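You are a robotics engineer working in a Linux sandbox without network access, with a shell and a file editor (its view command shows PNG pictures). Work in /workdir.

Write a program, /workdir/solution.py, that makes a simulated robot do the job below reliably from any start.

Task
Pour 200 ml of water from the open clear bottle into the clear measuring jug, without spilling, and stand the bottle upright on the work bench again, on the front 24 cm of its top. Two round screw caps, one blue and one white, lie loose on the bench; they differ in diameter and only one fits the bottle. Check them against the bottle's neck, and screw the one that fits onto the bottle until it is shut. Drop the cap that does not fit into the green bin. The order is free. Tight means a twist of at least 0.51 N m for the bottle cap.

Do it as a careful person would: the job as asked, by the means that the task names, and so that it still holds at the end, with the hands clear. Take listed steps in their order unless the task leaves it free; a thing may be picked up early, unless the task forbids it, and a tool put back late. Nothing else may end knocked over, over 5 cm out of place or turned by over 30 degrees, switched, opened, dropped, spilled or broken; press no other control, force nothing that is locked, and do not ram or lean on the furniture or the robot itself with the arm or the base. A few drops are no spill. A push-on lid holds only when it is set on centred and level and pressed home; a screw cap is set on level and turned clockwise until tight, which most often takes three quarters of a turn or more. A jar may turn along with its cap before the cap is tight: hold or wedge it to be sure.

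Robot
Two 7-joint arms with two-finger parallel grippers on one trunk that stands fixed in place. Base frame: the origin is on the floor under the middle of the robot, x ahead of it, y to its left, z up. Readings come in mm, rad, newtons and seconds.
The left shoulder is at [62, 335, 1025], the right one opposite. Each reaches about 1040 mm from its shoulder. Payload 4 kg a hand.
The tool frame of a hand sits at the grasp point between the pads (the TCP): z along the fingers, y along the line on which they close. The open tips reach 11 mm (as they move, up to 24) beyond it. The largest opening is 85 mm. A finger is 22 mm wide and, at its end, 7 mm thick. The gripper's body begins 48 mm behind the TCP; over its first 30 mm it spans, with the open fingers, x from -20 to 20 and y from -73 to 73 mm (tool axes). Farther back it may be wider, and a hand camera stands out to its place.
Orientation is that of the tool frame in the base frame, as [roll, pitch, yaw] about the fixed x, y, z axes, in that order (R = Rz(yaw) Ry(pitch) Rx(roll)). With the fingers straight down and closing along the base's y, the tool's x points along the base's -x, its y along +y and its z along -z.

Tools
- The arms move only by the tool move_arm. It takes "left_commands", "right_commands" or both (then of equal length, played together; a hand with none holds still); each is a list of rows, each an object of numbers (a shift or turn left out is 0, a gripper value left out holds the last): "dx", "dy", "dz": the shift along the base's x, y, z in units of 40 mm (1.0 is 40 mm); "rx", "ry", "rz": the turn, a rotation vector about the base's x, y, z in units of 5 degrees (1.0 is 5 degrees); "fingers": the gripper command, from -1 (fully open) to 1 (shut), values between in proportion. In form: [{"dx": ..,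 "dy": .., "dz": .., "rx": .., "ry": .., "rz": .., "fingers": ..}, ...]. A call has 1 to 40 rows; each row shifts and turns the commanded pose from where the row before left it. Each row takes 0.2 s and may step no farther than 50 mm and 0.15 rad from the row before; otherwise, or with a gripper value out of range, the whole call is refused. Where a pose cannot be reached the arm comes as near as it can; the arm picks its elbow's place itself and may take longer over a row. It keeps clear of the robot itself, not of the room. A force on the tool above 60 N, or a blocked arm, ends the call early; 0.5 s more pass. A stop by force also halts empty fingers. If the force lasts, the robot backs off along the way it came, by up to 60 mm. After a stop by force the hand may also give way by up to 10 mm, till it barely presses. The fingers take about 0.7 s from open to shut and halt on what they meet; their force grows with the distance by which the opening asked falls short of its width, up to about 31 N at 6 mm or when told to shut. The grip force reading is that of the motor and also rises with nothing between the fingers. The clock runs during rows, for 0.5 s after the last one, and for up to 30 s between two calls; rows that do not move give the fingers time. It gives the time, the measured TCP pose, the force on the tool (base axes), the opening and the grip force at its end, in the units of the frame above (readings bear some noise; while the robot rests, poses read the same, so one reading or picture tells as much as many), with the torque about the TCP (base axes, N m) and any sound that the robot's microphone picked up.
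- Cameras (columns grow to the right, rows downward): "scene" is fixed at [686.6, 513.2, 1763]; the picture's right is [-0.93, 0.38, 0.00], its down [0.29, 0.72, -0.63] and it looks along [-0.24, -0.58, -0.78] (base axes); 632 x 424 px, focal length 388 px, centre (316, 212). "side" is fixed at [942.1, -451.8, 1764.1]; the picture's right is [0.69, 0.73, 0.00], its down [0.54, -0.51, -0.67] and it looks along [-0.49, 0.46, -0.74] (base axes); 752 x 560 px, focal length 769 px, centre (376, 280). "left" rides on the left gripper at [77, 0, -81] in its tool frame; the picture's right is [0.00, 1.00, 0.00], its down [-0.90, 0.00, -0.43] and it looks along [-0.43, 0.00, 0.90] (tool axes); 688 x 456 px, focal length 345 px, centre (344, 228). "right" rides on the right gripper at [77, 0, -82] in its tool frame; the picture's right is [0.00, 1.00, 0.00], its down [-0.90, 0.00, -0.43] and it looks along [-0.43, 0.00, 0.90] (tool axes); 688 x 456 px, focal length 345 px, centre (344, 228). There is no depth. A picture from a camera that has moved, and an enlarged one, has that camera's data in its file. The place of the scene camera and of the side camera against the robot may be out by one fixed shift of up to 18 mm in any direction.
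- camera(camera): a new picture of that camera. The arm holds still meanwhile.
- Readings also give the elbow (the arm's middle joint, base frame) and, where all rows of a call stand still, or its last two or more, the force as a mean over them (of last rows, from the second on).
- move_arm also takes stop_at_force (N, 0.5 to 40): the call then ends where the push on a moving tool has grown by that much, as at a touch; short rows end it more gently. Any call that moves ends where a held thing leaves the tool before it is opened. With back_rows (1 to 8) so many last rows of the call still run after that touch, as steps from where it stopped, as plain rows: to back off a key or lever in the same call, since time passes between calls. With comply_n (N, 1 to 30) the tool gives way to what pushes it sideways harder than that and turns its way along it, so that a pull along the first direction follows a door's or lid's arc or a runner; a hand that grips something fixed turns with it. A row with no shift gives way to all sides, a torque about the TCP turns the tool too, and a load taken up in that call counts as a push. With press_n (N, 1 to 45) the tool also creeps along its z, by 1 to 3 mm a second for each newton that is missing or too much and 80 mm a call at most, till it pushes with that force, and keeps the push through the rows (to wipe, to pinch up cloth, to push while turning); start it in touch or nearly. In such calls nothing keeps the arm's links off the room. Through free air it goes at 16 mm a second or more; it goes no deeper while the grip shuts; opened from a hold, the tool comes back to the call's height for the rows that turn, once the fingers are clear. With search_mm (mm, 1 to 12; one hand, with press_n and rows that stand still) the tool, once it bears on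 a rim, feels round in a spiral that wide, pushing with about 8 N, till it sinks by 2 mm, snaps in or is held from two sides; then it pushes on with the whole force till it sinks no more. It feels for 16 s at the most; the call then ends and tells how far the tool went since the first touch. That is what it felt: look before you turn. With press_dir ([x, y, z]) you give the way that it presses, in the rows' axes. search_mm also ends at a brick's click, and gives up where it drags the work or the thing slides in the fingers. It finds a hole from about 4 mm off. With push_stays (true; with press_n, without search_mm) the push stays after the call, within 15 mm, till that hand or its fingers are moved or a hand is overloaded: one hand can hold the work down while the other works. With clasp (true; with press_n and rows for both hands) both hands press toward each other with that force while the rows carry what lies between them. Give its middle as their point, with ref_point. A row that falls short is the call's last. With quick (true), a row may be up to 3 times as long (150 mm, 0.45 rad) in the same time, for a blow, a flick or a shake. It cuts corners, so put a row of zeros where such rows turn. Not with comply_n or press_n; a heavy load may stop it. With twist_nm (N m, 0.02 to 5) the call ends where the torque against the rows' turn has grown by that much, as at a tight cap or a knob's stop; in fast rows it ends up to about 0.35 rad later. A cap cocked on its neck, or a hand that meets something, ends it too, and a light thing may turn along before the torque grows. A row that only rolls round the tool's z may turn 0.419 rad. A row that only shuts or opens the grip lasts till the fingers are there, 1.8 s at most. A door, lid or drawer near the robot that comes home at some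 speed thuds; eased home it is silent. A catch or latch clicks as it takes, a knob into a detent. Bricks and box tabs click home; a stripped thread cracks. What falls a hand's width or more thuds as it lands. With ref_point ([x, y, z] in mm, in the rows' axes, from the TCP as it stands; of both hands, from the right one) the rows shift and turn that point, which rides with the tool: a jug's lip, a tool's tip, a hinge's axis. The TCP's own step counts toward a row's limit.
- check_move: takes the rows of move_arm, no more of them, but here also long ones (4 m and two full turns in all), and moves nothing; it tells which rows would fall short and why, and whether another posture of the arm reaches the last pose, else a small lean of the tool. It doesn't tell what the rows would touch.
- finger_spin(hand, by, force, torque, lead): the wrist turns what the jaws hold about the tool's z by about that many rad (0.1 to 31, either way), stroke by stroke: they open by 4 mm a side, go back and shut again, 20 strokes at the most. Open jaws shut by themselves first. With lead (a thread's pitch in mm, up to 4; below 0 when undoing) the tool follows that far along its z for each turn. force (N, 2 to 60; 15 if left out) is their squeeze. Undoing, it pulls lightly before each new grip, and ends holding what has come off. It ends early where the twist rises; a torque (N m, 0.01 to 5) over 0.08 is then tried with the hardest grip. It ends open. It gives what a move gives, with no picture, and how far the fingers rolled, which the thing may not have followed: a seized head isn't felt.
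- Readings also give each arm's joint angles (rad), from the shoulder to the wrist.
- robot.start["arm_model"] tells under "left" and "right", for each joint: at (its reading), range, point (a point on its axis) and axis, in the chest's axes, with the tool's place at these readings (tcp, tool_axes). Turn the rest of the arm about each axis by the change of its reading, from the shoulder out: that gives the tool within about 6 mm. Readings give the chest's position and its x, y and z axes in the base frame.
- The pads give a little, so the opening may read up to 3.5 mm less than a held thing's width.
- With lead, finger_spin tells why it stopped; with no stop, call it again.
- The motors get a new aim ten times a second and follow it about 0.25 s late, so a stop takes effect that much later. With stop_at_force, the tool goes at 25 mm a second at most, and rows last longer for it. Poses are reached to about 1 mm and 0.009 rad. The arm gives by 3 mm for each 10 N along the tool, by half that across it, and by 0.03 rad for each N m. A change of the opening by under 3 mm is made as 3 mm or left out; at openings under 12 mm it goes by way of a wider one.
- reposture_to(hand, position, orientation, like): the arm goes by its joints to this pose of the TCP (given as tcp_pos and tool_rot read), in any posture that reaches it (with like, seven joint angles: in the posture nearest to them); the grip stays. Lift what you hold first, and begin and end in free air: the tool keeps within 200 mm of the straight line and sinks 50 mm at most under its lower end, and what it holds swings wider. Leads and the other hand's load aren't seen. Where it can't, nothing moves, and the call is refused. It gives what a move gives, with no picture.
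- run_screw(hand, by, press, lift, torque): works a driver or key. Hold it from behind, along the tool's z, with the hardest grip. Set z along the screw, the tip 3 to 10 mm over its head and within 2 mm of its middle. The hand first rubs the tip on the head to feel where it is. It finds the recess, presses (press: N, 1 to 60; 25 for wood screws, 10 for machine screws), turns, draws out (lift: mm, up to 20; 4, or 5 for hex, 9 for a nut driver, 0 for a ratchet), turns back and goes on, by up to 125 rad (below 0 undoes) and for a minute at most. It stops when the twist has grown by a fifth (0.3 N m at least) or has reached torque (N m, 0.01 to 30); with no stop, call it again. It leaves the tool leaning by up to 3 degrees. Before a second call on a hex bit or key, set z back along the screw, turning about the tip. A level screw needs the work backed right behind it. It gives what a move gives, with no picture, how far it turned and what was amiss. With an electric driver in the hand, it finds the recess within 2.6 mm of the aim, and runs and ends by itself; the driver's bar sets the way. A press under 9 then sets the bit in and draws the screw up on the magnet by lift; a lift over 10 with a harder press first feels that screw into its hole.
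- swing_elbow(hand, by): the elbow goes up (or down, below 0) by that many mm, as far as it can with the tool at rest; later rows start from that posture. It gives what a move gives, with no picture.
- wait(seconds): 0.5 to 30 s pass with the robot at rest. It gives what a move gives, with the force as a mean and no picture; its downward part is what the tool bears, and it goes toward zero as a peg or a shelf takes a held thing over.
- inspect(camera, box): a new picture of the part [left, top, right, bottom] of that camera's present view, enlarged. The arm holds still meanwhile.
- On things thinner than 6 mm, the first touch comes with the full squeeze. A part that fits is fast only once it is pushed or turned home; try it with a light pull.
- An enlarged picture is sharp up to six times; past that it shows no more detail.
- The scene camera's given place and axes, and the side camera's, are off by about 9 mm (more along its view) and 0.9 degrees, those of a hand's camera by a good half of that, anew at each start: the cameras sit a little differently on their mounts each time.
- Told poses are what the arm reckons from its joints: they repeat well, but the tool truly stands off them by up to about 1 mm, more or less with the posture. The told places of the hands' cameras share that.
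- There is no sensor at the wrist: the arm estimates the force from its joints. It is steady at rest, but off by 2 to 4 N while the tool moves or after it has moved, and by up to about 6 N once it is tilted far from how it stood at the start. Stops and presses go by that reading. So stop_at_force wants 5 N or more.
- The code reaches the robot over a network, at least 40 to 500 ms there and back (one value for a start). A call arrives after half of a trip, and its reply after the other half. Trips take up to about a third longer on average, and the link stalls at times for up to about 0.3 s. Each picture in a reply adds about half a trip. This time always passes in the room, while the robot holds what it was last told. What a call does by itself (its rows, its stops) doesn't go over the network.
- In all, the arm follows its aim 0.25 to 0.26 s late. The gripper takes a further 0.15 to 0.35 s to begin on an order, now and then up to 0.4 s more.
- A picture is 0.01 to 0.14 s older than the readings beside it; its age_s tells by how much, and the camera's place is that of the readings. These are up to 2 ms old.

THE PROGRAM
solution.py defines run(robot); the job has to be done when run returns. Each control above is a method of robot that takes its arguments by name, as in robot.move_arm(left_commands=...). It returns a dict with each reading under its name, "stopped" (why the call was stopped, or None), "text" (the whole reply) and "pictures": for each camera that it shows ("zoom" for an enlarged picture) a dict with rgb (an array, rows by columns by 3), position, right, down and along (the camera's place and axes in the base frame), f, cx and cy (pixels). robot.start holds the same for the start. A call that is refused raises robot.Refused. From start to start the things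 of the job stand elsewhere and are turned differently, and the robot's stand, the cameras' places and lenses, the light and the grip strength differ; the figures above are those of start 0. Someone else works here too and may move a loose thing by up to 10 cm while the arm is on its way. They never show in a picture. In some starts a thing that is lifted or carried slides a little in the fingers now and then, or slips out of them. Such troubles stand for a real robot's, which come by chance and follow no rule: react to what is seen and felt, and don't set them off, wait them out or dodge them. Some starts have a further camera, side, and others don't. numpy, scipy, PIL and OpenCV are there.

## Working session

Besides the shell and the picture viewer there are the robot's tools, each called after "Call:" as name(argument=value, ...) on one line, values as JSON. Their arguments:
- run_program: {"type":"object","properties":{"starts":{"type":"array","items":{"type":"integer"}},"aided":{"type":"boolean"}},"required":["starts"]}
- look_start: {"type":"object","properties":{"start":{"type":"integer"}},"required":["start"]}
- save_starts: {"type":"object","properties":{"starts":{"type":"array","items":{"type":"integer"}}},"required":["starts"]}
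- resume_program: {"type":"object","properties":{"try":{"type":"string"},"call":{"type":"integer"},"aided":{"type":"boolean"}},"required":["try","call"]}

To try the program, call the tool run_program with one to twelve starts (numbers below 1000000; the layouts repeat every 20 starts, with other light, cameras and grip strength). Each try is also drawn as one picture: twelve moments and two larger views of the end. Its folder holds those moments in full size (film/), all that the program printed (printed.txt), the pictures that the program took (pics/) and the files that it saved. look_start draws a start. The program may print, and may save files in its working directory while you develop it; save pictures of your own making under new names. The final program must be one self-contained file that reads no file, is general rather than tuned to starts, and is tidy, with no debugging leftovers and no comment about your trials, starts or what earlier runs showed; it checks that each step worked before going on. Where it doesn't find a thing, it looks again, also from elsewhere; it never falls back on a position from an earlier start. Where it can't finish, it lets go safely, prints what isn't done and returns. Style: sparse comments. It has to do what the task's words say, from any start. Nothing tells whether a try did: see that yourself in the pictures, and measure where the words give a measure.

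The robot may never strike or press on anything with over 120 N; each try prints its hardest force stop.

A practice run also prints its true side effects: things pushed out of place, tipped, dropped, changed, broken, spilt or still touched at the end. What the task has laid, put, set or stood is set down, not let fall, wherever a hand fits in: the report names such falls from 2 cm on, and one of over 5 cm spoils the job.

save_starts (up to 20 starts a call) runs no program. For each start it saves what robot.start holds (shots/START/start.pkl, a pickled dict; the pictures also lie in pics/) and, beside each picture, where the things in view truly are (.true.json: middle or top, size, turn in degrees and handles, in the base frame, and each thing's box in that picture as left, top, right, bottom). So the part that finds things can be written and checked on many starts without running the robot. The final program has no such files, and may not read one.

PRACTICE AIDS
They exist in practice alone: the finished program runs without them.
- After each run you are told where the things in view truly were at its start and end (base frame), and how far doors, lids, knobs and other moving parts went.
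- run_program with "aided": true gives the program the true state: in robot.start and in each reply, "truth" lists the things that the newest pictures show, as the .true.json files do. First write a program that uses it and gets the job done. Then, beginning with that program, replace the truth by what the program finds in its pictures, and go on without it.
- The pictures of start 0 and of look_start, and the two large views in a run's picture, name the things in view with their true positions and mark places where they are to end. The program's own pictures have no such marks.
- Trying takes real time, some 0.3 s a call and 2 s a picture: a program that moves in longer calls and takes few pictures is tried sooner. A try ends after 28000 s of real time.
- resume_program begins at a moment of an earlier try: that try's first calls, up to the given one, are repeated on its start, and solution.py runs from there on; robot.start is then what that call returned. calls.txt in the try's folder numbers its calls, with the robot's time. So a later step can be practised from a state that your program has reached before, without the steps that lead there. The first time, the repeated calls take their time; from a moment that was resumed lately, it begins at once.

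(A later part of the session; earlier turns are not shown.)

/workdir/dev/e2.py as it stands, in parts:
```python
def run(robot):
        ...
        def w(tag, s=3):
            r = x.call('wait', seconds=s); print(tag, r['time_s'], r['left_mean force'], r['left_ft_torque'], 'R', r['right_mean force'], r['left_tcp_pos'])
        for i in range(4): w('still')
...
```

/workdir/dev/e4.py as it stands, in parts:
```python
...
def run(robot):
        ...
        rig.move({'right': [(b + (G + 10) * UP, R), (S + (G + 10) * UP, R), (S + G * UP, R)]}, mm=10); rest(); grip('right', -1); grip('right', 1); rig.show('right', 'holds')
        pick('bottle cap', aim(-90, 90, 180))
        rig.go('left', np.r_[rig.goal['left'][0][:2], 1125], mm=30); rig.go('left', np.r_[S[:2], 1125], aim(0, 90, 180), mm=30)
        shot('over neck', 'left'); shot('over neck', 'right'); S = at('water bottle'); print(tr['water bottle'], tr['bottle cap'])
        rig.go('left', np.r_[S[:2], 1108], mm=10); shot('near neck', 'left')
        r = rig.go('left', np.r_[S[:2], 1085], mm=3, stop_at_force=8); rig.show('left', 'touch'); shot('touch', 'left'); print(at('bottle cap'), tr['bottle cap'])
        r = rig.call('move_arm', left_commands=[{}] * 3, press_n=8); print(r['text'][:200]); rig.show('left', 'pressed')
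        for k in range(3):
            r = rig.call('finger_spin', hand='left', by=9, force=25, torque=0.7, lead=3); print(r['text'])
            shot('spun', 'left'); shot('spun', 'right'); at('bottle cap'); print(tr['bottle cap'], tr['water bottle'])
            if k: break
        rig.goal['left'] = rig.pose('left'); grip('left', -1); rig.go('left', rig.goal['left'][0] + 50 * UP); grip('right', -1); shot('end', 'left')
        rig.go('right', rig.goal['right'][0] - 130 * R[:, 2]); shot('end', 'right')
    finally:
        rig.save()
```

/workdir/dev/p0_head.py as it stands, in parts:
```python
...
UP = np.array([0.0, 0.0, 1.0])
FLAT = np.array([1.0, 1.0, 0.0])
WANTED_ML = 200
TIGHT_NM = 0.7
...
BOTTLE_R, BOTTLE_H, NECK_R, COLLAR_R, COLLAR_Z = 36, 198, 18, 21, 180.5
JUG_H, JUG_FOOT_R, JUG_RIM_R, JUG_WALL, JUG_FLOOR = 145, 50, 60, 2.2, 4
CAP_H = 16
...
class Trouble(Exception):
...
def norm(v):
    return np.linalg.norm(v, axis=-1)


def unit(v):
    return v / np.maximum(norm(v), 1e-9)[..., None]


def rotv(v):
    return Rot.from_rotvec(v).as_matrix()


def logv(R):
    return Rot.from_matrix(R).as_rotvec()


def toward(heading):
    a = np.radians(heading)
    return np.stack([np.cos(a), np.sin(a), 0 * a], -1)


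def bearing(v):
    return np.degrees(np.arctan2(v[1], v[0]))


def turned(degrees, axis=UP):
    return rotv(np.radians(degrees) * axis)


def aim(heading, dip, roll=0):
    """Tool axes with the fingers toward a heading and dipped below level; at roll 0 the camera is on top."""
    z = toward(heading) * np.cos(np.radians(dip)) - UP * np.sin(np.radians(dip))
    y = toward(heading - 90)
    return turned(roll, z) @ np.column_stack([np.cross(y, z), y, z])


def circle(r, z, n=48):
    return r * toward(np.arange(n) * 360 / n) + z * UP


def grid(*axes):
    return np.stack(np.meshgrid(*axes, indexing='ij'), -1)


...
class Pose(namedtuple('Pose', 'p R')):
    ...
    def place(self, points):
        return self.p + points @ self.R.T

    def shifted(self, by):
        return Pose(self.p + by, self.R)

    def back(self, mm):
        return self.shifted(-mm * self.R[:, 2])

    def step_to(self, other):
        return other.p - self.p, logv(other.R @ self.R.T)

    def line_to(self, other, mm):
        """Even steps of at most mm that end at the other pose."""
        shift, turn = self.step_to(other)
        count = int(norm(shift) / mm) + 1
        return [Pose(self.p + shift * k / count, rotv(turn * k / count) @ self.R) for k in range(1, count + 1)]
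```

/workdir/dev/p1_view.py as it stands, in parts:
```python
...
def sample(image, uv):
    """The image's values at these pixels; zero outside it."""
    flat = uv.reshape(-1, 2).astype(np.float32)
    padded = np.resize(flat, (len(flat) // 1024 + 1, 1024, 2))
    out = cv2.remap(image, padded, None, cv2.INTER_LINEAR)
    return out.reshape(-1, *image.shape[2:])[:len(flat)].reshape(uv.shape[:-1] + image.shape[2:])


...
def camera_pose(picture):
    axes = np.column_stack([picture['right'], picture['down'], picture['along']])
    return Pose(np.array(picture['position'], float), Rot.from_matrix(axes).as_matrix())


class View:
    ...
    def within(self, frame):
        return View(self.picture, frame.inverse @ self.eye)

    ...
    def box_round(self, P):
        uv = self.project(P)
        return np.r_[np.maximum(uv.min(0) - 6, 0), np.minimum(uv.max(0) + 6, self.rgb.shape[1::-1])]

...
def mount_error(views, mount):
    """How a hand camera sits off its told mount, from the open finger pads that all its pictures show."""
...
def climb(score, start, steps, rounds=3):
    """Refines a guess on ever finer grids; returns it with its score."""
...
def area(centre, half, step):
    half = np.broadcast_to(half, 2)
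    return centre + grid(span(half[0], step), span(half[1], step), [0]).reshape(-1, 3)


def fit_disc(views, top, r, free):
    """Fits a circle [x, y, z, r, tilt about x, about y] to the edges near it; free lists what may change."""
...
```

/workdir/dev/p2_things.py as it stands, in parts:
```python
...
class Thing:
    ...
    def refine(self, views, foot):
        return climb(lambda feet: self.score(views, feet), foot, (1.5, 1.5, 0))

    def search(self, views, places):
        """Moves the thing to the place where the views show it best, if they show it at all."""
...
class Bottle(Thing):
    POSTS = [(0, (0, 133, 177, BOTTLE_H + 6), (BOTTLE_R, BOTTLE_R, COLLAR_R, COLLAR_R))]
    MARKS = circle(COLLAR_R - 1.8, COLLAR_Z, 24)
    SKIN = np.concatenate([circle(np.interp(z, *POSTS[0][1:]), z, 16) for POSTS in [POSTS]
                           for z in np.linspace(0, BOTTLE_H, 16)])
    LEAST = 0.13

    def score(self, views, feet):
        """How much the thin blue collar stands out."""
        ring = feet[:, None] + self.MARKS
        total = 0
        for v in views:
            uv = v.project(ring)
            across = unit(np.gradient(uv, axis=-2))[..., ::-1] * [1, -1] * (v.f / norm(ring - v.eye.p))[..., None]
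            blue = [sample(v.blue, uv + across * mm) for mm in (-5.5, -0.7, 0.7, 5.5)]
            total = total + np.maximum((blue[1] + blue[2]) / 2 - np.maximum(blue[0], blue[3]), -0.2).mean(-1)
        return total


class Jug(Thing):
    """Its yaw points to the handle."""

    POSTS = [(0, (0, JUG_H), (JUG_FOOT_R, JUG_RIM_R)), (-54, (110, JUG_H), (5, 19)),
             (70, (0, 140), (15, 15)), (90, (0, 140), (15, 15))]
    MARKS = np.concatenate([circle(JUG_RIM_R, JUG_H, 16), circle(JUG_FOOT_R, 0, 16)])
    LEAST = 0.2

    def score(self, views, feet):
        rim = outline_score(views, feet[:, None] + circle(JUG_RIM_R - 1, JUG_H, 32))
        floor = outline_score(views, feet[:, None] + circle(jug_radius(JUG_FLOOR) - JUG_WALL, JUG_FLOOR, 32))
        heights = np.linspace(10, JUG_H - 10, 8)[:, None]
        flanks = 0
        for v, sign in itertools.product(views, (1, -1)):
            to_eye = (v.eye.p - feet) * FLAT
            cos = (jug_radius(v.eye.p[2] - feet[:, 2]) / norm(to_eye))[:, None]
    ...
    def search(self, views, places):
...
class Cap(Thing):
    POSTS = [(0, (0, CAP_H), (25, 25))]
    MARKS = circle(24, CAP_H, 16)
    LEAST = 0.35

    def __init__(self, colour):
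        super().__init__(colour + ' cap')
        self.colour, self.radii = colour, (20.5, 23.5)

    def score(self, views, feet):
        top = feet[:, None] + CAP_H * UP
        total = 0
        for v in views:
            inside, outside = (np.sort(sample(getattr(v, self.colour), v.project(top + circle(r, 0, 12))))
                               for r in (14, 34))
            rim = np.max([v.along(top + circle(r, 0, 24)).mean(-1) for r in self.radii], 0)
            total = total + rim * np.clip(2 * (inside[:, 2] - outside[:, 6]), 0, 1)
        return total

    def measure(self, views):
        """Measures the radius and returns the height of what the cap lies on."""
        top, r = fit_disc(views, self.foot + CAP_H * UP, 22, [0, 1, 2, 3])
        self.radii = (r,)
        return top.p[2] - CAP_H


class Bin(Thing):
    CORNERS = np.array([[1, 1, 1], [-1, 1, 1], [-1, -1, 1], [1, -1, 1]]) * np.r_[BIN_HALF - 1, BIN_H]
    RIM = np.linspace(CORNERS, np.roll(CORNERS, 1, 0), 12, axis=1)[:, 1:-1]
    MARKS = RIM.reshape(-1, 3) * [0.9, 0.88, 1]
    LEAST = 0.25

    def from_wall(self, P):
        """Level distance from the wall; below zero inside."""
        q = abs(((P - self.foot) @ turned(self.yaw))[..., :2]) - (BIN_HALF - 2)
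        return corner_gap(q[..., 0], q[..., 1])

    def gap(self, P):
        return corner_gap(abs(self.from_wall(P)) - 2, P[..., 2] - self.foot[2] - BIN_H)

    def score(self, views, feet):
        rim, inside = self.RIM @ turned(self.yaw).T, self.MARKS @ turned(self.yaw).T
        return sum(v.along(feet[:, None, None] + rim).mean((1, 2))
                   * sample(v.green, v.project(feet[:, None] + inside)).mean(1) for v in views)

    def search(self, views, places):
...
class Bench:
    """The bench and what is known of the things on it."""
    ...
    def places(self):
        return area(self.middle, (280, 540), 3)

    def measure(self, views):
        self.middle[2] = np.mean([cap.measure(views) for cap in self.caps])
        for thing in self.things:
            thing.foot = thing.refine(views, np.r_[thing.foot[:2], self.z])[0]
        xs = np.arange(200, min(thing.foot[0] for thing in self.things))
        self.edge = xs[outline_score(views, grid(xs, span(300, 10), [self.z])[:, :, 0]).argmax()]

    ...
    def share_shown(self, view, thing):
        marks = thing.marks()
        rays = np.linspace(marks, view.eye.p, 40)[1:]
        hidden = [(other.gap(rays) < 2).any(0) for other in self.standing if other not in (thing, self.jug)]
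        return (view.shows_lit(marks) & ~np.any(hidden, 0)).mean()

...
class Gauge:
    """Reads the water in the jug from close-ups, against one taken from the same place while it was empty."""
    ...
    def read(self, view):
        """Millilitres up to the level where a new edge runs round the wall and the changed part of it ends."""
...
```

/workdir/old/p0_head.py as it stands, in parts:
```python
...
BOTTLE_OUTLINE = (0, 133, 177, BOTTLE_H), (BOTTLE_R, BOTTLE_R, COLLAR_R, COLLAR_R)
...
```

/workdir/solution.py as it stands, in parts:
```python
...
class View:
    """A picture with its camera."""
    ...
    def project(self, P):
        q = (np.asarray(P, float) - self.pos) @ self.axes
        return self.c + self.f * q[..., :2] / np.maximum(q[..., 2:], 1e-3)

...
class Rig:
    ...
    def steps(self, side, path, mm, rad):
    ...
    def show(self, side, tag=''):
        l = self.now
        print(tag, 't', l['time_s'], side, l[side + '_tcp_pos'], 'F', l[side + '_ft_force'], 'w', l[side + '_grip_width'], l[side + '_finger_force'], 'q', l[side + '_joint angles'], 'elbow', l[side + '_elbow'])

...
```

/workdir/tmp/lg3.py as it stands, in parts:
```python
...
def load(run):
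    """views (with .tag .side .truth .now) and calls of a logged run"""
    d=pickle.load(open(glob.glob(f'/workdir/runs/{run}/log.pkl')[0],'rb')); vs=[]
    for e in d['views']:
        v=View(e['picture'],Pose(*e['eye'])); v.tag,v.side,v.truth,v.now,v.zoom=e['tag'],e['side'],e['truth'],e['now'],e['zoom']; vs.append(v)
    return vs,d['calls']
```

```bash
cd /workdir; python3 - <<'E'
s=open('dev/p2_things.py').read()
s=s.replace('''        return sum(v.along(feet[:, None, None] + rim).mean((1, 2))
                   * sample(v.green, v.project(feet[:, None] + inside)).mean(1) for v in views)
''','''        total = 0
        for v in views:
            sides = v.along(feet[:, None, None] + rim).mean(2)
            green = sample(v.green, v.project(feet[:, None] + inside)).mean(1)
            total = total + np.minimum(sides[:, ::2].mean(1), sides[:, 1::2].mean(1)) * green ** 2
        return total
''')
s=s.replace("    LEAST = 0.2\n","    LEAST = 0.28\n").replace("    LEAST = 0.13\n","    LEAST = 0.18\n").replace("    LEAST = 0.25\n","    LEAST = 0.35\n")
s=s.replace('''    POSTS = [(0, (0, 133, 177, BOTTLE_H + 6), (BOTTLE_R, BOTTLE_R, COLLAR_R, COLLAR_R))]
    MARKS = circle(COLLAR_R - 1.8, COLLAR_Z, 24)
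    SKIN = np.concatenate([circle(np.interp(z, *POSTS[0][1:]), z, 16) for POSTS in [POSTS]
                           for z in np.linspace(0, BOTTLE_H, 16)])
''','''    POSTS = [(0, *BOTTLE_OUTLINE)]
    MARKS = circle(COLLAR_R - 1.8, COLLAR_Z, 24)
    SKIN = np.concatenate([circle(np.interp(z, *BOTTLE_OUTLINE), z, 16) for z in np.linspace(0, BOTTLE_H, 16)])
''')
s=s.replace('''    MARKS = circle(24, CAP_H, 16)
''','''    MARKS = circle(24, CAP_H, 16)
    SKIN = circle(24, 0, 16)
''')
open('dev/p2_things.py','w').write(s)
s=open('dev/p0_head.py').read()
s=s.replace("JUG_H, JUG_FOOT_R","BOTTLE_OUTLINE = (0, 133, 177, BOTTLE_H + 6), (BOTTLE_R, BOTTLE_R, COLLAR_R, COLLAR_R)\nJUG_H, JUG_FOOT_R",1)
open('dev/p0_head.py','w').write(s)
E
cat > dev/p3_arm.py <<'E'


# ---------------------------------------------------------------- the arms

def block(*limits):
    """Points on the faces of a box."""
    P = grid(*[np.linspace(lo, hi, int((hi - lo) / 16) + 2) for lo, hi in limits]).reshape(-1, 3)
    return P[(np.isclose(P, P.min(0)) | np.isclose(P, P.max(0))).any(1)]


HAND = np.concatenate([
    block((-11, 11), (43, 55), (-28, 11)), block((-11, 11), (-55, -43), (-28, 11)), block((-11, 11), (-36, 36), (22, 23)),
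    block((-19, 19), (-74, 74), (-92, -28)), block((-55, -30), (-20, 20), (-118, -82)),
    block((62, 96), (-22, 22), (-113, -83)), block((33, 77), (-45, 45), (-165, -143)),
    *[circle(38 if z > -240 else 50, z, 12) for z in range(-100, -370, -20)]])

# Poses above the bench with joint angles for them, given for the left arm; the right one mirrors it.
STATIONS = {'down': ((430, 300, 1200), (0, 90, -60), (0.1, 0.16, -0.05, 1.2, 0.0, 1.8, 0.95)),
            'level': ((470, 270, 1200), (-75, 10, 0), (-0.45, 0.3, 0.09, 1.85, 1.85, -1.75, -0.9))}


class Arm:
    def __init__(self, robot, side, readings):
        self.robot, self.side, self.readings = robot, side, readings
        self.mirror = 1 if side == 'left' else -1
        model = readings['arm_model'][side]
        shoulder, elbow, wrist = np.array(model['point'])[[1, 3, 5]]
        self.shoulder = readings['chest position'] + shoulder @ np.array(readings['chest axes'])
        self.upper, self.fore, self.hand = norm(np.array([elbow - shoulder, wrist - elbow, model['tcp'] - wrist]))
        self.goal = self.pose
        self.mount = self.pose.inverse @ camera_pose(self.call('camera', camera=side)['pictures'][side])
        self.mount_error = Pose(np.zeros(3), np.eye(3))
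        self.posture, self.way_out = 'down', []
        self.load = self.load_pose = None

    def call(self, tool, **arguments):
        try:
            reply = getattr(self.robot, tool)(**arguments)
        except self.robot.Refused as refusal:
            raise Trouble(f'{tool} was refused: {refusal}')
        self.readings.update(reply)
        return reply

    def reading(self, name):
        return np.array(self.readings[f'{self.side}_{name}'])

    @property
    def pose(self):
        return Pose(self.reading('tcp_pos'), Rot.from_euler('xyz', self.reading('tool_rot')).as_matrix())

    @property
    def body(self):
        return HAND if self.load is None else np.concatenate([HAND, self.load_pose.place(self.load.SKIN)])

    def holding(self, pose):
        """The tool's pose that gives the load this pose."""
        return pose @ self.load_pose.inverse

    def look(self, box=None, settle=True):
        if settle:
            self.call('wait', seconds=0.5)
        if box is None:
            picture = self.call('camera', camera=self.side)['pictures'][self.side]
        else:
            picture = self.call('inspect', camera=self.side, box=[round(v) for v in box.tolist()])['pictures']['zoom']
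        return View(picture, camera_pose(picture) @ self.mount_error)

    def calibrate(self, views):
        self.mount_error = mount_error(views, self.mount)
        for view in views:
            view.eye = view.eye @ self.mount_error

    def strain(self, pose):
        """1 if the pose is too far out for the arm, -1 if it is too near, else 0."""
        wrist = pose.back(self.hand).p - self.shoulder
        d, out = norm(wrist), unit(wrist)
        if not 290 < d < self.upper + self.fore - 25:
            return 1 if d > 290 else -1
        along = (d ** 2 + self.upper ** 2 - self.fore ** 2) / (2 * d)
        elbow = out * along + unit(UP - out * out[2]) * np.sqrt(self.upper ** 2 - along ** 2)
        return int(unit(wrist - elbow) @ pose.R[:, 2] < np.cos(1.96))

    def lifted(self, pose, height):
        """The pose raised until hand and load are over the height, and shifted into reach."""
        pose = pose.shifted(UP * max(0, height - pose.place(self.body)[:, 2].min()))
        inward = unit((self.shoulder - pose.back(self.hand).p) * FLAT)
        for _ in range(25):
            pose = pose.shifted(8 * inward * self.strain(pose))
        return pose

    def vantage(self, target, heading):
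        """A pose from which the camera looks down on the target, if possible from that side of it."""
        eye = target + 380 * UP + 130 * toward(heading)
        for _ in range(40):
            along = unit(target + 40 * UP - eye)
            right = unit(np.cross(along, toward(heading)))
            pose = Pose(eye, np.column_stack([right, np.cross(along, right), along])) @ self.mount.inverse
            eye = eye + 10 * unit((self.shoulder - eye) * FLAT) * self.strain(pose)
        return pose

    def rows(self, path, mm, rad):
        rows = []
        for start, end in zip([self.goal, *path], path):
            shift, turn = start.step_to(end)
            count = int(max(norm(shift) / mm, norm(turn) / rad)) + 1
            step = np.r_[shift / 40, np.degrees(turn) / 5] / count
            rows += [dict(zip(('dx', 'dy', 'dz', 'rx', 'ry', 'rz'), step.tolist()))] * count
        return rows

    def reaches(self, path):
        reply = self.call('check_move', **{self.side + '_commands': self.rows(path, 1000, 1.5)})
        return 'every row is in reach' in reply['text']

    def route(self, way):
        """A path to the first of these poses from which the others are in reach; the tool may spin the long way."""
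        end, (shift, turn) = way[0], self.goal.step_to(way[0])
        spin = -2 * np.pi * np.sign(turn @ self.goal.R[:, 2]) * UP
        paths = [[end]]
        if self.posture == 'down':
            paths.append([Pose(self.goal.p + shift * k, rotv(turn * k) @ self.goal.R @ rotv(spin * k))
                          for k in (0.25, 0.5, 0.75, 1)])
        return next((path for path in paths if self.reaches(path + way[1:])), None)

    def push(self, rows, **options):
        for first in range(0, len(rows), 40):
            reply = self.call('move_arm', **{self.side + '_commands': rows[first:first + 40]}, **options)
            if reply['stopped']:
                break
        return reply

    def follow(self, path, mm=45, rad=0.14, **options):
        if isinstance(self.load, Bottle):
            mm, rad = min(mm, 25), min(rad, 0.08)
        stopped = self.push(self.rows(path, mm, rad), **options)['stopped']
        shift, turn = self.pose.step_to(path[-1])
        if stopped or norm(shift) > 8 or norm(turn) > 0.06:
            self.goal = self.pose
            raise Trouble(f'the {self.side} hand did not get there: {stopped or "out of reach"}')
        self.goal = path[-1]

    def enter(self, pose):
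        """A slow step down among the things, to be retraced by leave."""
        self.way_out.append(self.goal)
        self.follow([pose], mm=20, stop_at_force=14)

    def leave(self, height):
        """Retraces the way in and rises until hand and load are over the height."""
        path = self.way_out[::-1] or [self.goal]
        self.way_out = []
        self.follow(path + [self.lifted(path[-1], height)], mm=30)

    def touch_down(self, depth):
        """Lowers the hand by up to depth; tells whether something stopped it."""
        stopped = self.push(self.rows([self.goal.shifted(-depth * UP)], 3, 1), stop_at_force=8)['stopped']
        self.goal = self.pose
        return bool(stopped)

    def fingers(self, command):
        self.push([{'fingers': command}])
        return float(self.reading('grip_width'))

    def park(self, posture=None):
        posture = posture or self.posture
        (x, y, z), (heading, dip, roll), joints = STATIONS[posture]
        pose = Pose(np.array([x, y * self.mirror, z], float), aim(heading * self.mirror, dip, roll * self.mirror))
        if posture != self.posture:
            self.park()
        path = self.route([pose]) if posture == self.posture else None
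        if path is None:
            if isinstance(self.load, Bottle):
                raise Trouble('the bottle cannot be carried back upright')
            self.call('reposture_to', hand=self.side, position=pose.p.tolist(), like=list(joints),
                      orientation=Rot.from_matrix(pose.R).as_euler('xyz').tolist())
            self.goal, self.posture = self.pose, posture
        self.follow(path or [pose])
E
cat > dev/p4_job.py <<'E'


# ---------------------------------------------------------------- the job

class Job:
    def __init__(self, robot):
        readings = dict(robot.start)
        self.left, self.right = self.arms = [Arm(robot, side, readings) for side in ('left', 'right')]
        self.bench = Bench(np.array([600, -30, self.left.shoulder[2] - 145]))
        self.fitting = self.spare = None
        self.poured, self.neck_held = 0.0, False

    # Looking

    def views_round(self, arm, target, sides=(-80, 0, 80)):
        views = []
        for side in sides:
            path = arm.route([arm.vantage(target, bearing(target - arm.shoulder) + side * arm.mirror)])
            if path:
                arm.follow(path)
                views.append(arm.look())
        return views

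    def views_of_bench(self, arm, shift):
        return [view for y in (-170, 170)
                for view in self.views_round(arm, self.bench.middle + [shift - 60, y * arm.mirror, 0], (-60, 60))]

    def survey(self):
        bench, views = self.bench, []
        for arm in self.arms:
            own = [arm.look(settle=False)]
            own += self.views_round(arm, bench.middle + [-60, 190 * arm.mirror, 0], (-110, -40, 40, 110))
            arm.park()
            arm.calibrate(own)
            views += own
        for shift in (80, -80, None):
            missing = [thing.name for thing in bench.things if thing.foot is None and not thing.search(views, bench.places())]
            if not missing:
                break
            if shift is None:
                raise Trouble('not found: ' + ', '.join(missing))
            views = []
            for arm in self.arms:
                views += self.views_of_bench(arm, shift)
                arm.park()
        bench.measure(views)

    def compare_caps(self):
        """The cap that fits is the one whose wall just goes over the neck, and so ends flush with the collar."""
        self.fitting, self.spare = sorted(self.bench.caps, key=lambda cap: abs(cap.radii[0] - COLLAR_R))
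        print(f'The neck is {2 * NECK_R} mm wide with a {2 * COLLAR_R} mm collar: '
              f'the {self.fitting.name} ({2 * self.fitting.radii[0]:.0f} mm) fits, '
              f'the {self.spare.name} ({2 * self.spare.radii[0]:.0f} mm) does not.')

    def withdraw(self, arm):
        arm.leave(self.bench.ceiling)
        arm.park()

    def look_again(self, thing):
        """Looks for the thing round its last place, then all over the bench; tells whether it is seen."""
        free = [arm for arm in self.arms if not (arm is self.right and self.neck_held)]
        for arm in free:
            self.withdraw(arm)
        scout = min(free, key=lambda arm: (arm.posture != 'down', arm.load is not None, norm(thing.foot - arm.shoulder)))
        posture = scout.posture
        if posture != 'down':
            scout.park('down')
        found = (thing.search(self.views_round(scout, thing.foot), area(thing.foot, 190, 2.5))
                 or thing.search(self.views_of_bench(scout, 0), self.bench.places()))
        scout.park(posture)
        return found

    # Getting to things

    def plan(self, arm, options, skip):
        """The clearest and cheapest of the options (cost, pose, run-up): a path to above it, and the way down."""
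        rated = []
        for cost, pose, run_up in sorted(options, key=lambda option: option[0]):
            if sum(total < cost for total, _ in rated) > 5:
                break
            near = pose.back(run_up)
            if arm.strain(pose) or arm.strain(near):
                continue
            way = [arm.lifted(near, self.bench.ceiling), near, pose]
            gap = min(self.bench.gap(np.concatenate([step.place(arm.body) for step in start.line_to(end, 30)]), skipped)
                      for start, end, skipped in ((way[0], near, None), (near, pose, skip)))
            if gap > 3:
                rated.append((cost + max(0, 25 - gap) ** 2 / 8, way))
        for fresh in (False, True):
            for _, way in sorted(rated, key=lambda item: item[0])[:12]:
                path = arm.route(way)
                if path:
                    return path, way
            arm.park()
        raise Trouble(f'the {arm.side} hand has no clear way')

    def approach(self, arm, thing, options, skip=None):
        """Brings the hand to one of the options' poses at the thing, looking before every step; returns the views."""
        trusted = []
        for _ in range(6):
            path, (high, near, pose) = self.plan(arm, options(), skip)
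            arm.follow(path)
            planned, views = thing.foot, []
            for step in high.line_to(near, 80) + (near.line_to(pose, 55) if near.p is not pose.p else []):
                views.append(arm.look())
                missed = self.bench.missed(views[-1], thing, trusted)
                if missed:
                    break
                thing.foot = thing.refine(views, thing.foot)[0]
                arm.enter(step.shifted(thing.foot - planned))
            else:
                return views
            before = missed.foot
            if not self.look_again(missed) and missed is thing:
                break
            if norm(missed.foot - before) < 6:
                trusted.append(missed)
        raise Trouble(f'the {thing.name} is not to be seen')

    def take(self, arm, thing, width):
        if abs(arm.fingers(1) + 1 - width) > 4:
            arm.fingers(-1)
            raise Trouble(f'the fingers did not close on the {thing.name}')
        heading = bearing(arm.pose.R[:, 1]) + 90
        arm.load, arm.load_pose = thing, arm.pose.inverse @ Pose(thing.foot, turned(heading))
        arm.load_from, thing.foot = thing.foot, None

    def let_go(self, arm, command=-1):
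        arm.load.foot = np.r_[(arm.pose @ arm.load_pose).p[:2], self.bench.z]
        arm.load = None
        arm.fingers(command)

    # The bottle and the jug

    def grasps_of_bottle(self, best, height, dip, foot):
        return [(abs(turn) / 3 + 2 * steeper + (100 - run_up) / 10, Pose(foot + height * UP, aim(best + turn, dip + steeper)), run_up)
                for turn in span(48, 8) for steeper in (0, 8) for run_up in (100, 75)]

    def take_bottle(self):
        arm, bottle = self.left, self.bench.bottle
        if arm.posture != 'level':
            arm.park('level')
        self.approach(arm, bottle, lambda: self.grasps_of_bottle(-65, 106, 10, bottle.foot), bottle)
        self.take(arm, bottle, 2 * BOTTLE_R)
        arm.way_out = []
        arm.follow([arm.goal.shifted(15 * UP)], mm=8)
        self.check_bottle()
        arm.follow([arm.goal.shifted(UP * (self.bench.ceiling - self.bench.z - 15))])
        self.check_bottle()

    def check_bottle(self):
        """Notes where the collar now is in the hand."""
        arm, bottle = self.left, self.bench.bottle
        view = arm.look().within(arm.pose @ arm.load_pose)
        slid, score = climb(lambda feet: bottle.score([view], feet), np.zeros(3), (3, 1, 3), 4)
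        DBG('bottle in hand', slid, score, arm.reading('grip_width'))

    def face_jug(self):
        """Brings the right camera low down in front of the jug."""
        arm, jug = self.right, self.bench.jug

        def options():
            for heading, distance in itertools.product(range(20, 111, 10), (265, 245)):
                R = aim(heading, 43, 180)
                eye = jug.foot + 95 * UP - distance * toward(heading)
                yield abs(heading - 50) / 3 + (265 - distance) / 2, Pose(eye - R @ arm.mount.p, R), 0

        self.approach(arm, jug, options)

    def pouring_poses(self, heading):
        """The tool's pose at each tilt of the bottle, with its lip over the jug and as low as is safe."""
        arm, jug = self.left, self.bench.jug
        lip = np.array([0, -NECK_R, BOTTLE_H])

        def pose(tilt, height):
            R = turned(tilt, toward(heading)) @ turned(heading)
            return arm.holding(Pose(jug.foot + 25 * toward(heading + 90) + height * UP - R @ lip, R))

        tilts = range(0, 111, 10)
        heights = [next((height for height in range(JUG_H + 40, 420, 5)
                         if self.bench.gap(pose(tilt, height).place(arm.body)) > 20), 420) for tilt in tilts]
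        return lambda tilt: pose(tilt, np.interp(tilt, tilts, heights))

    def over_jug(self):
        """Carries the bottle over the jug and tilts it, though not so far that it runs."""
        arm = self.left
        for heading in (-30, -45, -60, -15, -75, 0):
            pose = self.pouring_poses(heading)
            way = [arm.lifted(pose(tilt), self.bench.ceiling) for tilt in (0, 20, 40, 55)]
            if arm.reaches(way + [pose(tilt) for tilt in (60, 70, 80, 90, 98)]):
                arm.follow(way[:1])
                arm.way_out = way[:-1]
                arm.follow(way[1:])
                return pose
        raise Trouble('the bottle cannot be tilted over the jug')

    def pour(self):
        bench, left, right = self.bench, self.left, self.right
        if left.load is None:
            self.face_jug()
            self.take_bottle()
        for _ in range(3):
            if not right.way_out:
                self.face_jug()
            pose = self.over_jug()
            view = right.look()
            if bench.missed(view, bench.jug, bench.things) is None:
                break
            self.look_again(bench.jug)
        else:
            raise Trouble('the jug is not to be seen')
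        left.way_out.append(left.goal)
        left.follow([pose(60), pose(66)], mm=12, rad=0.04)
        box = view.box_round(bench.jug.foot + np.concatenate([circle(52, 0), circle(55, 55)]))
        gauge = Gauge(right.look(box), bench.jug.foot)
        DBG('gauge', gauge.foot, gauge.fit)
        if gauge.fit < 0.25:
            raise Trouble('the foot of the jug is not clear to see')
        self.run_water(pose, lambda: gauge.read(right.look(box, settle=False)))
        left.follow([pose(70), pose(60)], rad=0.05)
        print(f'Poured {self.poured:.0f} ml.')

    def run_water(self, pose, read):
        """Tilts in steps. What a step sets free runs out with a lag, so that is counted as pending."""
        arm, ml_per_degree, lag = self.left, 21.5, 3.0
        tilt, pending = 66.0, 0.0
        for _ in range(4):
            while self.poured < WANTED_ML - 5 and tilt < 100:
                began = arm.readings['time_s']
                step = np.clip(0.7 * (WANTED_ML + 10 - self.poured - pending) / ml_per_degree, 0, 2)
                tilt, pending = tilt + step, pending + step * ml_per_degree
                arm.follow([pose(tilt)], rad=0.02)
                seen = read()
                run_out = pending * (1 - np.exp((began - arm.readings['time_s']) / lag))
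                pending -= run_out
                if self.poured > 90:
                    seen = np.clip((seen + self.poured + run_out) / 2, self.poured + run_out / 3, self.poured + run_out + 15)
                self.poured = min(seen, self.poured + 80)
                DBG('pour', round(tilt, 2), round(self.poured), round(pending), arm.readings['time_s'])
            arm.follow([pose(tilt - 8)], rad=0.05)
            arm.call('wait', seconds=2.5)
            self.poured = read()
            DBG('still', self.poured)
            if self.poured > WANTED_ML - 8 or tilt >= 100:
                break
            arm.follow([pose(tilt)], rad=0.02)

    def spots_for_bottle(self):
        """Places on the front strip with room for both hands to work on the cap."""
        bench, arm = self.bench, self.left
        for x, y in itertools.product((80, 110, 140, 170), range(100, 381, 20)):
            spot = np.array([bench.edge + x, y, bench.z])
            room = min(thing.gap(spot + 8 * UP) for thing in bench.standing)
            if room > BOTTLE_R + 20 and not arm.strain(Pose(spot + 270 * UP, aim(0, 90))):
                yield max(0, 140 - room) + abs(x - 110) / 5 + abs(y - 260) / 8, spot

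    def stand_bottle(self):
        bench, arm = self.bench, self.left
        if arm.load is None:
            return
        arm.leave(bench.ceiling)
        self.withdraw(self.right)
        self.check_bottle()
        options = [(cost + abs(heading + 75) / 3, arm.holding(Pose(spot + 18 * UP, turned(heading))), 0)
                   for cost, spot in self.spots_for_bottle() for heading in (-75, -60, -90)]
        path, (high, low, _) = self.plan(arm, options, None)
        arm.follow(path)
        arm.follow([low], stop_at_force=14)
        if not arm.touch_down(26):
            raise Trouble('the bottle did not meet the bench')
        DBG('touch', (arm.pose @ arm.load_pose).p)
        arm.follow([arm.goal.shifted(0.5 * UP)])
        self.let_go(arm)
        arm.follow([arm.goal.back(90)], mm=25)
        seen = bench.missed(arm.look(), bench.bottle, bench.things) is None
        self.withdraw(arm)
        if not seen and not self.look_again(bench.bottle):
            raise Trouble('the bottle is not seen standing')

    # The caps

    def take_cap(self, cap, leans):
        arm = self.left
        if arm.posture != 'down':
            arm.park('down')

        def options():
            outward = bearing(cap.foot - arm.shoulder)
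            for turn, lean in itertools.product(span(150, 15), leans):
                R, tilt = aim(outward + turn, 90 - lean), np.radians(abs(lean))
                height = 3 + 8.8 * np.cos(tilt) + 11 * np.sin(tilt)
                yield abs(turn) / 15 + abs(lean), Pose(cap.foot + height * UP - 14 * R[:, 2], R), 90

        self.approach(arm, cap, options, cap)
        self.take(arm, cap, 2 * cap.radii[0] + 1)
        self.check_cap()
        arm.leave(self.bench.ceiling)
        self.check_cap()

    def check_cap(self):
        arm, cap = self.left, self.left.load
        view = arm.look().within(arm.pose @ arm.load_pose)
        slid, score = climb(lambda feet: cap.score([view], feet), np.zeros(3), (2, 0.5, 2))
        top, _ = fit_disc([view], slid + CAP_H * UP, cap.radii[0], [0, 1, 2, 4, 5])
        DBG('cap in hand', slid, score, top.p, np.degrees(logv(top.R)), arm.reading('grip_width'))

    def shut_bottle(self):
        bench, left, right, bottle = self.bench, self.left, self.right, self.bench.bottle
        self.take_cap(self.fitting, (0,))
        left.park()
        right.park('level')
        self.approach(right, bottle, lambda: self.grasps_of_bottle(70, 85, 15, bottle.foot), bottle)
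        DBG('holder', right.fingers(1))
        self.neck_held = True

        def options():
            outward = bearing(bottle.foot - left.shoulder)
            for turn in span(120, 15):
                yield abs(turn - 45) / 15, left.holding(Pose(bottle.foot + (BOTTLE_H + 75) * UP, turned(outward + turn))), 0

        path, (high, _, _) = self.plan(left, options(), None)
        left.follow(path)
        view = left.look()
        bottle.foot, score = bottle.refine([view], bottle.foot)
        DBG('neck', bottle.foot, score)
        self.check_cap()
        R = (left.goal @ left.load_pose).R
        left.follow([left.holding(Pose(bottle.foot + (BOTTLE_H + 8) * UP, R))], mm=15)
        DBG('touch', left.touch_down(22), (left.pose @ left.load_pose).p - bottle.foot)
        left.look()
        reply = left.push([{}] * 3, press_n=10, search_mm=5)
        DBG('search', reply['text'][:300], (left.pose @ left.load_pose).p - bottle.foot)
        left.look()
        for _ in range(2):
            reply = left.call('finger_spin', hand='left', by=12, force=25, torque=TIGHT_NM, lead=3)
            DBG('spin', reply['stopped'], reply['fingers rolled'], reply['strokes'], (left.pose @ left.load_pose).p - bottle.foot, left.reading('ft_torque'))
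        left.goal, left.load = left.pose, None
        left.fingers(-1)
        left.look()
        left.follow([left.goal.shifted(50 * UP)])
        left.look()
        self.withdraw(left)
        right.fingers(-1)
        self.neck_held = False
        right.follow([right.way_out.pop(), right.way_out.pop()], mm=25)
        right.look()
        self.withdraw(right)

    def bin_spare_cap(self):
        arm, box = self.left, self.bench.bin
        self.take_cap(self.spare, span(36, 6))

        def options():
            outward = bearing(box.foot - arm.shoulder)
            for along, turn, lean in itertools.product((-25, 0, 25), span(120, 15), (0, 10, 20, 30)):
                R = turned(-lean, toward(outward + 90)) @ aim(outward + turn, 90)
                cap = box.foot + along * toward(box.yaw) + (15 + lean / 3) * UP
                yield abs(along) / 8 + abs(turn) / 20 + lean / 3, Pose(cap - R @ arm.load_pose.p, R), 90

        self.approach(arm, box, options)
        self.let_go(arm, -0.5)
        arm.leave(self.bench.ceiling)
        arm.fingers(-1)
        arm.look()
        arm.park()


def run(robot):
    job = Job(robot)
    job.survey()
    job.compare_caps()
    job.pour()
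    job.stand_bottle()
    job.shut_bottle()
    job.bin_spare_cap()
E
cat > dev/p9_dev.py <<'E'


# ================= development logging (not part of the final program)
import pickle, sys, time, traceback
np.set_printoptions(precision=1, suppress=True, linewidth=200, legacy='1.25')
LOG = dict(views=[], calls=[], notes=[])
TRUTH, NOW = {}, {}
NAME = {'bottle': 'water bottle', 'jug': 'measuring jug', 'green bin': 'passed bin', 'blue cap': 'bottle cap', 'white cap': 'canister cap'}
def DBG(*a):
    LOG['notes'].append((NOW.get('time_s'), len(LOG['calls']), ' '.join(str(round(x, 2)) if isinstance(x, float) else str(x) for x in a)))
def where():
    f, names = sys._getframe(2), []
    while f:
        if isinstance(f.f_locals.get('self'), Job): names.append(f.f_code.co_name)
        f = f.f_back
    return '/'.join(names[::-1])
_call, _look, _run, _missed, _again, _survey = Arm.call, Arm.look, run, Bench.missed, Job.look_again, Job.survey
def call(self, tool, **a):
    t0 = time.time()
    try:
        r = _call(self, tool, **a)
    except Trouble as e:
        DBG('refused', e); raise
    NOW.update({k: v for k, v in r.items() if k not in ('pictures', 'truth')})
    for t in r.get('truth', []): TRUTH[t['name']] = t
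    LOG['calls'].append((tool, self.side, where(), a, {k: v for k, v in r.items() if k != 'pictures'}, time.time() - t0))
    if r.get('stopped'): DBG('stopped', where(), r['stopped'])
    return r
def look(self, box=None, settle=True):
    v = _look(self, box, settle)
    LOG['views'].append(dict(view=v, tag=where(), side=self.side, truth=dict(TRUTH), now=dict(NOW), zoom=box is not None))
    return v
def err(t):
    if NAME[t.name] not in TRUTH or t.foot is None: return t.foot
    T = TRUTH[NAME[t.name]]
    return (t.foot[:2] - T['centre'][:2] + (14.5 * toward(T['yaw'])[:2] if t.name == 'jug' else 0))
def missed(self, view, target, trusted=()):
    m = _missed(self, view, target, trusted)
    if m: DBG('MISSED', where(), m.name, self.share_shown(view, m), m.refine([view], m.foot)[1], 'err', err(m), 'view', len(LOG['views']) - 1)
    return m
def again(self, thing, *a, **k):
    r = _again(self, thing, *a, **k); DBG('looked again', thing.name, r, thing.foot, 'err', err(thing)); return r
def survey(self):
    _survey(self); b = self.bench
    DBG('survey', b.z, b.edge, *[f'{t.name} {err(t)}' for t in b.things], b.jug.yaw, b.bin.yaw, [c.radii[0].round(1) for c in b.caps])
Arm.call, Arm.look, Bench.missed, Job.look_again, Job.survey = call, look, missed, again, survey
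if DRY:
    def dry(self, pose, read):
        self.poured = 200
    Job.run_water = dry
def run(robot):
    t0 = time.time()
    try:
        _run(robot)
    except Exception:
        print(traceback.format_exc()[-900:]); DBG('CRASH', traceback.format_exc())
    finally:
        for e in LOG['views']:
            v = e.pop('view'); e['picture'], e['eye'] = v.picture, tuple(v.eye)
        DBG('real', round(time.time() - t0), {n: round(sum(c[5] for c in LOG['calls'] if c[0] == n)) for n in {c[0] for c in LOG['calls']}})
        pickle.dump(LOG, open('log.pkl', 'wb'))
        open('notes.txt', 'w').write('\n'.join(f'{t} #{n} {s}' for t, n, s in LOG['notes']) + '\n')
E
cat > mk.sh <<'E'
#!/bin/bash
# mk.sh dry|wet [extra]: development build
cd /workdir
{ cat dev/p[0-8]_*.py; [ "$1" = dry ] && echo "DRY = True" || echo "DRY = False"; cat dev/p9_dev.py; [ -n "$2" ] && cat $2; } > solution.py
python3 -c "import solution" && wc -l solution.py
E
chmod +x mk.sh; ./mk.sh dry
```

```text
1151 solution.py
```

Call:
run_program(starts=[0,3], aided=true)

```text
start 0: the program ran to its end; ended at 630 s after 405 calls; force stops 0; side effects: water can/cap is still touched; picture: runs/008_start0/film.png
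truly, at the start (base frame, mm): water bottle middle [589.0, -1.0, 979.0], turned 41.0 degrees; measuring jug middle [587.0, -279.0, 952.0], turned -86.0 degrees; bench front edge top [500.0, -100.0, 880.0], turned 180.0 degrees; canister cap middle [480.0, -80.0, 888.0], turned 180.0 degrees; passed bin middle [657.0, 162.0, 910.0], turned 44.0 degrees; bottle cap middle [480.0, 120.0, 888.0], turned 180.0 degrees
truly, at the end (base frame, mm): water bottle middle [487.0, 297.0, 979.0], turned 26.0 degrees; measuring jug middle [587.0, -279.0, 952.0], turned -86.0 degrees; bench front edge top [500.0, -100.0, 880.0], turned 180.0 degrees; canister cap middle [550.0, 73.0, 1153.0], turned 143.0 degrees; passed bin middle [657.0, 162.0, 910.0], turned 44.0 degrees; bottle cap middle [487.0, 297.0, 1074.0], turned -21.0 degrees; green start button middle [695.0, -210.0, 961.0], slid to -0.0 (shut 0.0, open 4.0); tester power switch middle [697.0, -390.0, 966.0], turned to 0.0 degrees (shut 0.0, open 90.0); yellow read button middle [795.0, 72.0, 914.0], slid to -0.0 (shut 0.0, open 4.0); rework bin middle [730.0, 335.0, 910.0], turned 180.0 degrees
truly, parts that move: yellow read button slides from 0 (shut) to 4 (open) mm: -0 at the start, -0 to -0 on the way, -0 at the end; green start button slides from 0 (shut) to 4 (open) mm: -0 at the start, -0 to -0 on the way, -0 at the end; tester power switch turns from 0 (shut) to 90 (open) degrees: 0 at the start, 0 to 0 on the way, 0 at the end; tester lid turns from 0 (shut) to 100 (open) degrees: 100 at the start, 100 to 100 on the way, 100 at the end; test probes slides from 0 (shut) to 3 (open) mm: -0 at the start, -0 to -0 on the way, -0 at the end
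The neck is 36 mm wide with a 42 mm collar: the blue cap (41 mm) fits, the white cap (48 mm) does not.
Poured 200 ml.
         ~~~~~~~~~~~~~~~^^^^^^^^
  File "solution.py", line 1131, in again
    r = _again(self, thing, *a, **k); DBG('looked again', thing.name, r, thing.foot, 'err', err(thing)); return r
  File "solution.py", line 782, in look_again
    or thing.search(self.views_of_bench(scout, 0), self.bench.places()))
                    ~~~~~~~~~~~~~~~~~~~^^^^^^^^^^
  File "solution.py", line 739, in views_of_bench
    for view in self.views_round(arm, self.bench.middle + [shift - 60, y * arm.mirror, 0], (-60, 60))]
                ~~~~~~~~~~~~~~~~^^^^^^^^^^^^^^^^^^^^^^^^^^^^^^^^^^^^^^^^^^^^^^^^^^^^^^^^^^^^^^^^^^^^^
  File "solution.py", line 733, in views_round
    arm.follow(path)
    ~~~~~~~~~~^^^^^^
  File "solution.py", line 676, in follow
    raise Trouble(f'the {self.side} hand did not get there: {stopped or "out of reach"}')
<run_path>.Trouble: the left hand did not get there: out of reach

start 3: the program ran to its end; ended at 328 s after 225 calls; force stops 0; side effects: water bottle/cap tipped; water bottle/cap on the floor; picture: runs/008_start3/film.png
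truly, at the start (base frame, mm): water bottle middle [492.0, 12.0, 979.0], turned 112.0 degrees; measuring jug middle [540.0, -243.0, 952.0], turned 63.0 degrees; bench front edge top [500.0, -100.0, 880.0], turned 180.0 degrees; canister cap middle [480.0, -80.0, 888.0], turned 180.0 degrees; passed bin middle [680.0, 139.0, 910.0], turned -153.0 degrees; bottle cap middle [480.0, 120.0, 888.0], turned 180.0 degrees; green start button middle [695.0, -210.0, 961.0], slid to -0.0 (shut 0.0, open 4.0)
truly, at the end (base frame, mm): water bottle middle [488.0, 297.0, 979.0], turned 110.0 degrees; measuring jug middle [540.0, -243.0, 952.0], turned 63.0 degrees; bench front edge top [500.0, -100.0, 880.0], turned 180.0 degrees; canister cap middle [480.0, -80.0, 888.0], turned 180.0 degrees; passed bin middle [680.0, 139.0, 910.0], turned -153.0 degrees; green start button middle [695.0, -210.0, 961.0], slid to -0.0 (shut 0.0, open 4.0); tester power switch middle [697.0, -390.0, 966.0], turned to 0.0 degrees (shut 0.0, open 90.0); yellow read button middle [795.0, 72.0, 914.0], slid to -0.0 (shut 0.0, open 4.0); bottle cap middle [349.0, 116.0, 847.0], turned -140.0 degrees
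truly, parts that move: green start button slides from 0 (shut) to 4 (open) mm: -0 at the start, -0 to -0 on the way, -0 at the end; yellow read button slides from 0 (shut) to 4 (open) mm: -0 at the start, -0 to -0 on the way, -0 at the end; tester power switch turns from 0 (shut) to 90 (open) degrees: 0 at the start, 0 to 0 on the way, 0 at the end; test probes slides from 0 (shut) to 3 (open) mm: -0 at the start, -0 to -0 on the way, -0 at the end; tester lid turns from 0 (shut) to 100 (open) degrees: 100 at the start, 100 to 100 on the way, 100 at the end
The neck is 36 mm wide with a 42 mm collar: the blue cap (41 mm) fits, the white cap (47 mm) does not.
Poured 200 ml.
self, thing, *a, **k); DBG('looked again', thing.name, r, thing.foot, 'err', err(thing)); return r
  File "solution.py", line 782, in look_again
    or thing.search(self.views_of_bench(scout, 0), self.bench.places()))
                    ~~~~~~~~~~~~~~~~~~~^^^^^^^^^^
  File "solution.py", line 739, in views_of_bench
    for view in self.views_round(arm, self.bench.middle + [shift - 60, y * arm.mirror, 0], (-60, 60))]
                ~~~~~~~~~~~~~~~~^^^^^^^^^^^^^^^^^^^^^^^^^^^^^^^^^^^^^^^^^^^^^^^^^^^^^^^^^^^^^^^^^^^^^
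  File "solution.py", line 733, in views_round
    arm.follow(path)
    ~~~~~~~~~~^^^^^^
  File "solution.py", line 676, in follow
    raise Trouble(f'the {self.side} hand did not get there: {stopped or "out of reach"}')
<run_path>.Trouble: the left hand did not get there: stopped in row 8 (left hand): the held thing left the tool; the commanded pose is now the measured one
```

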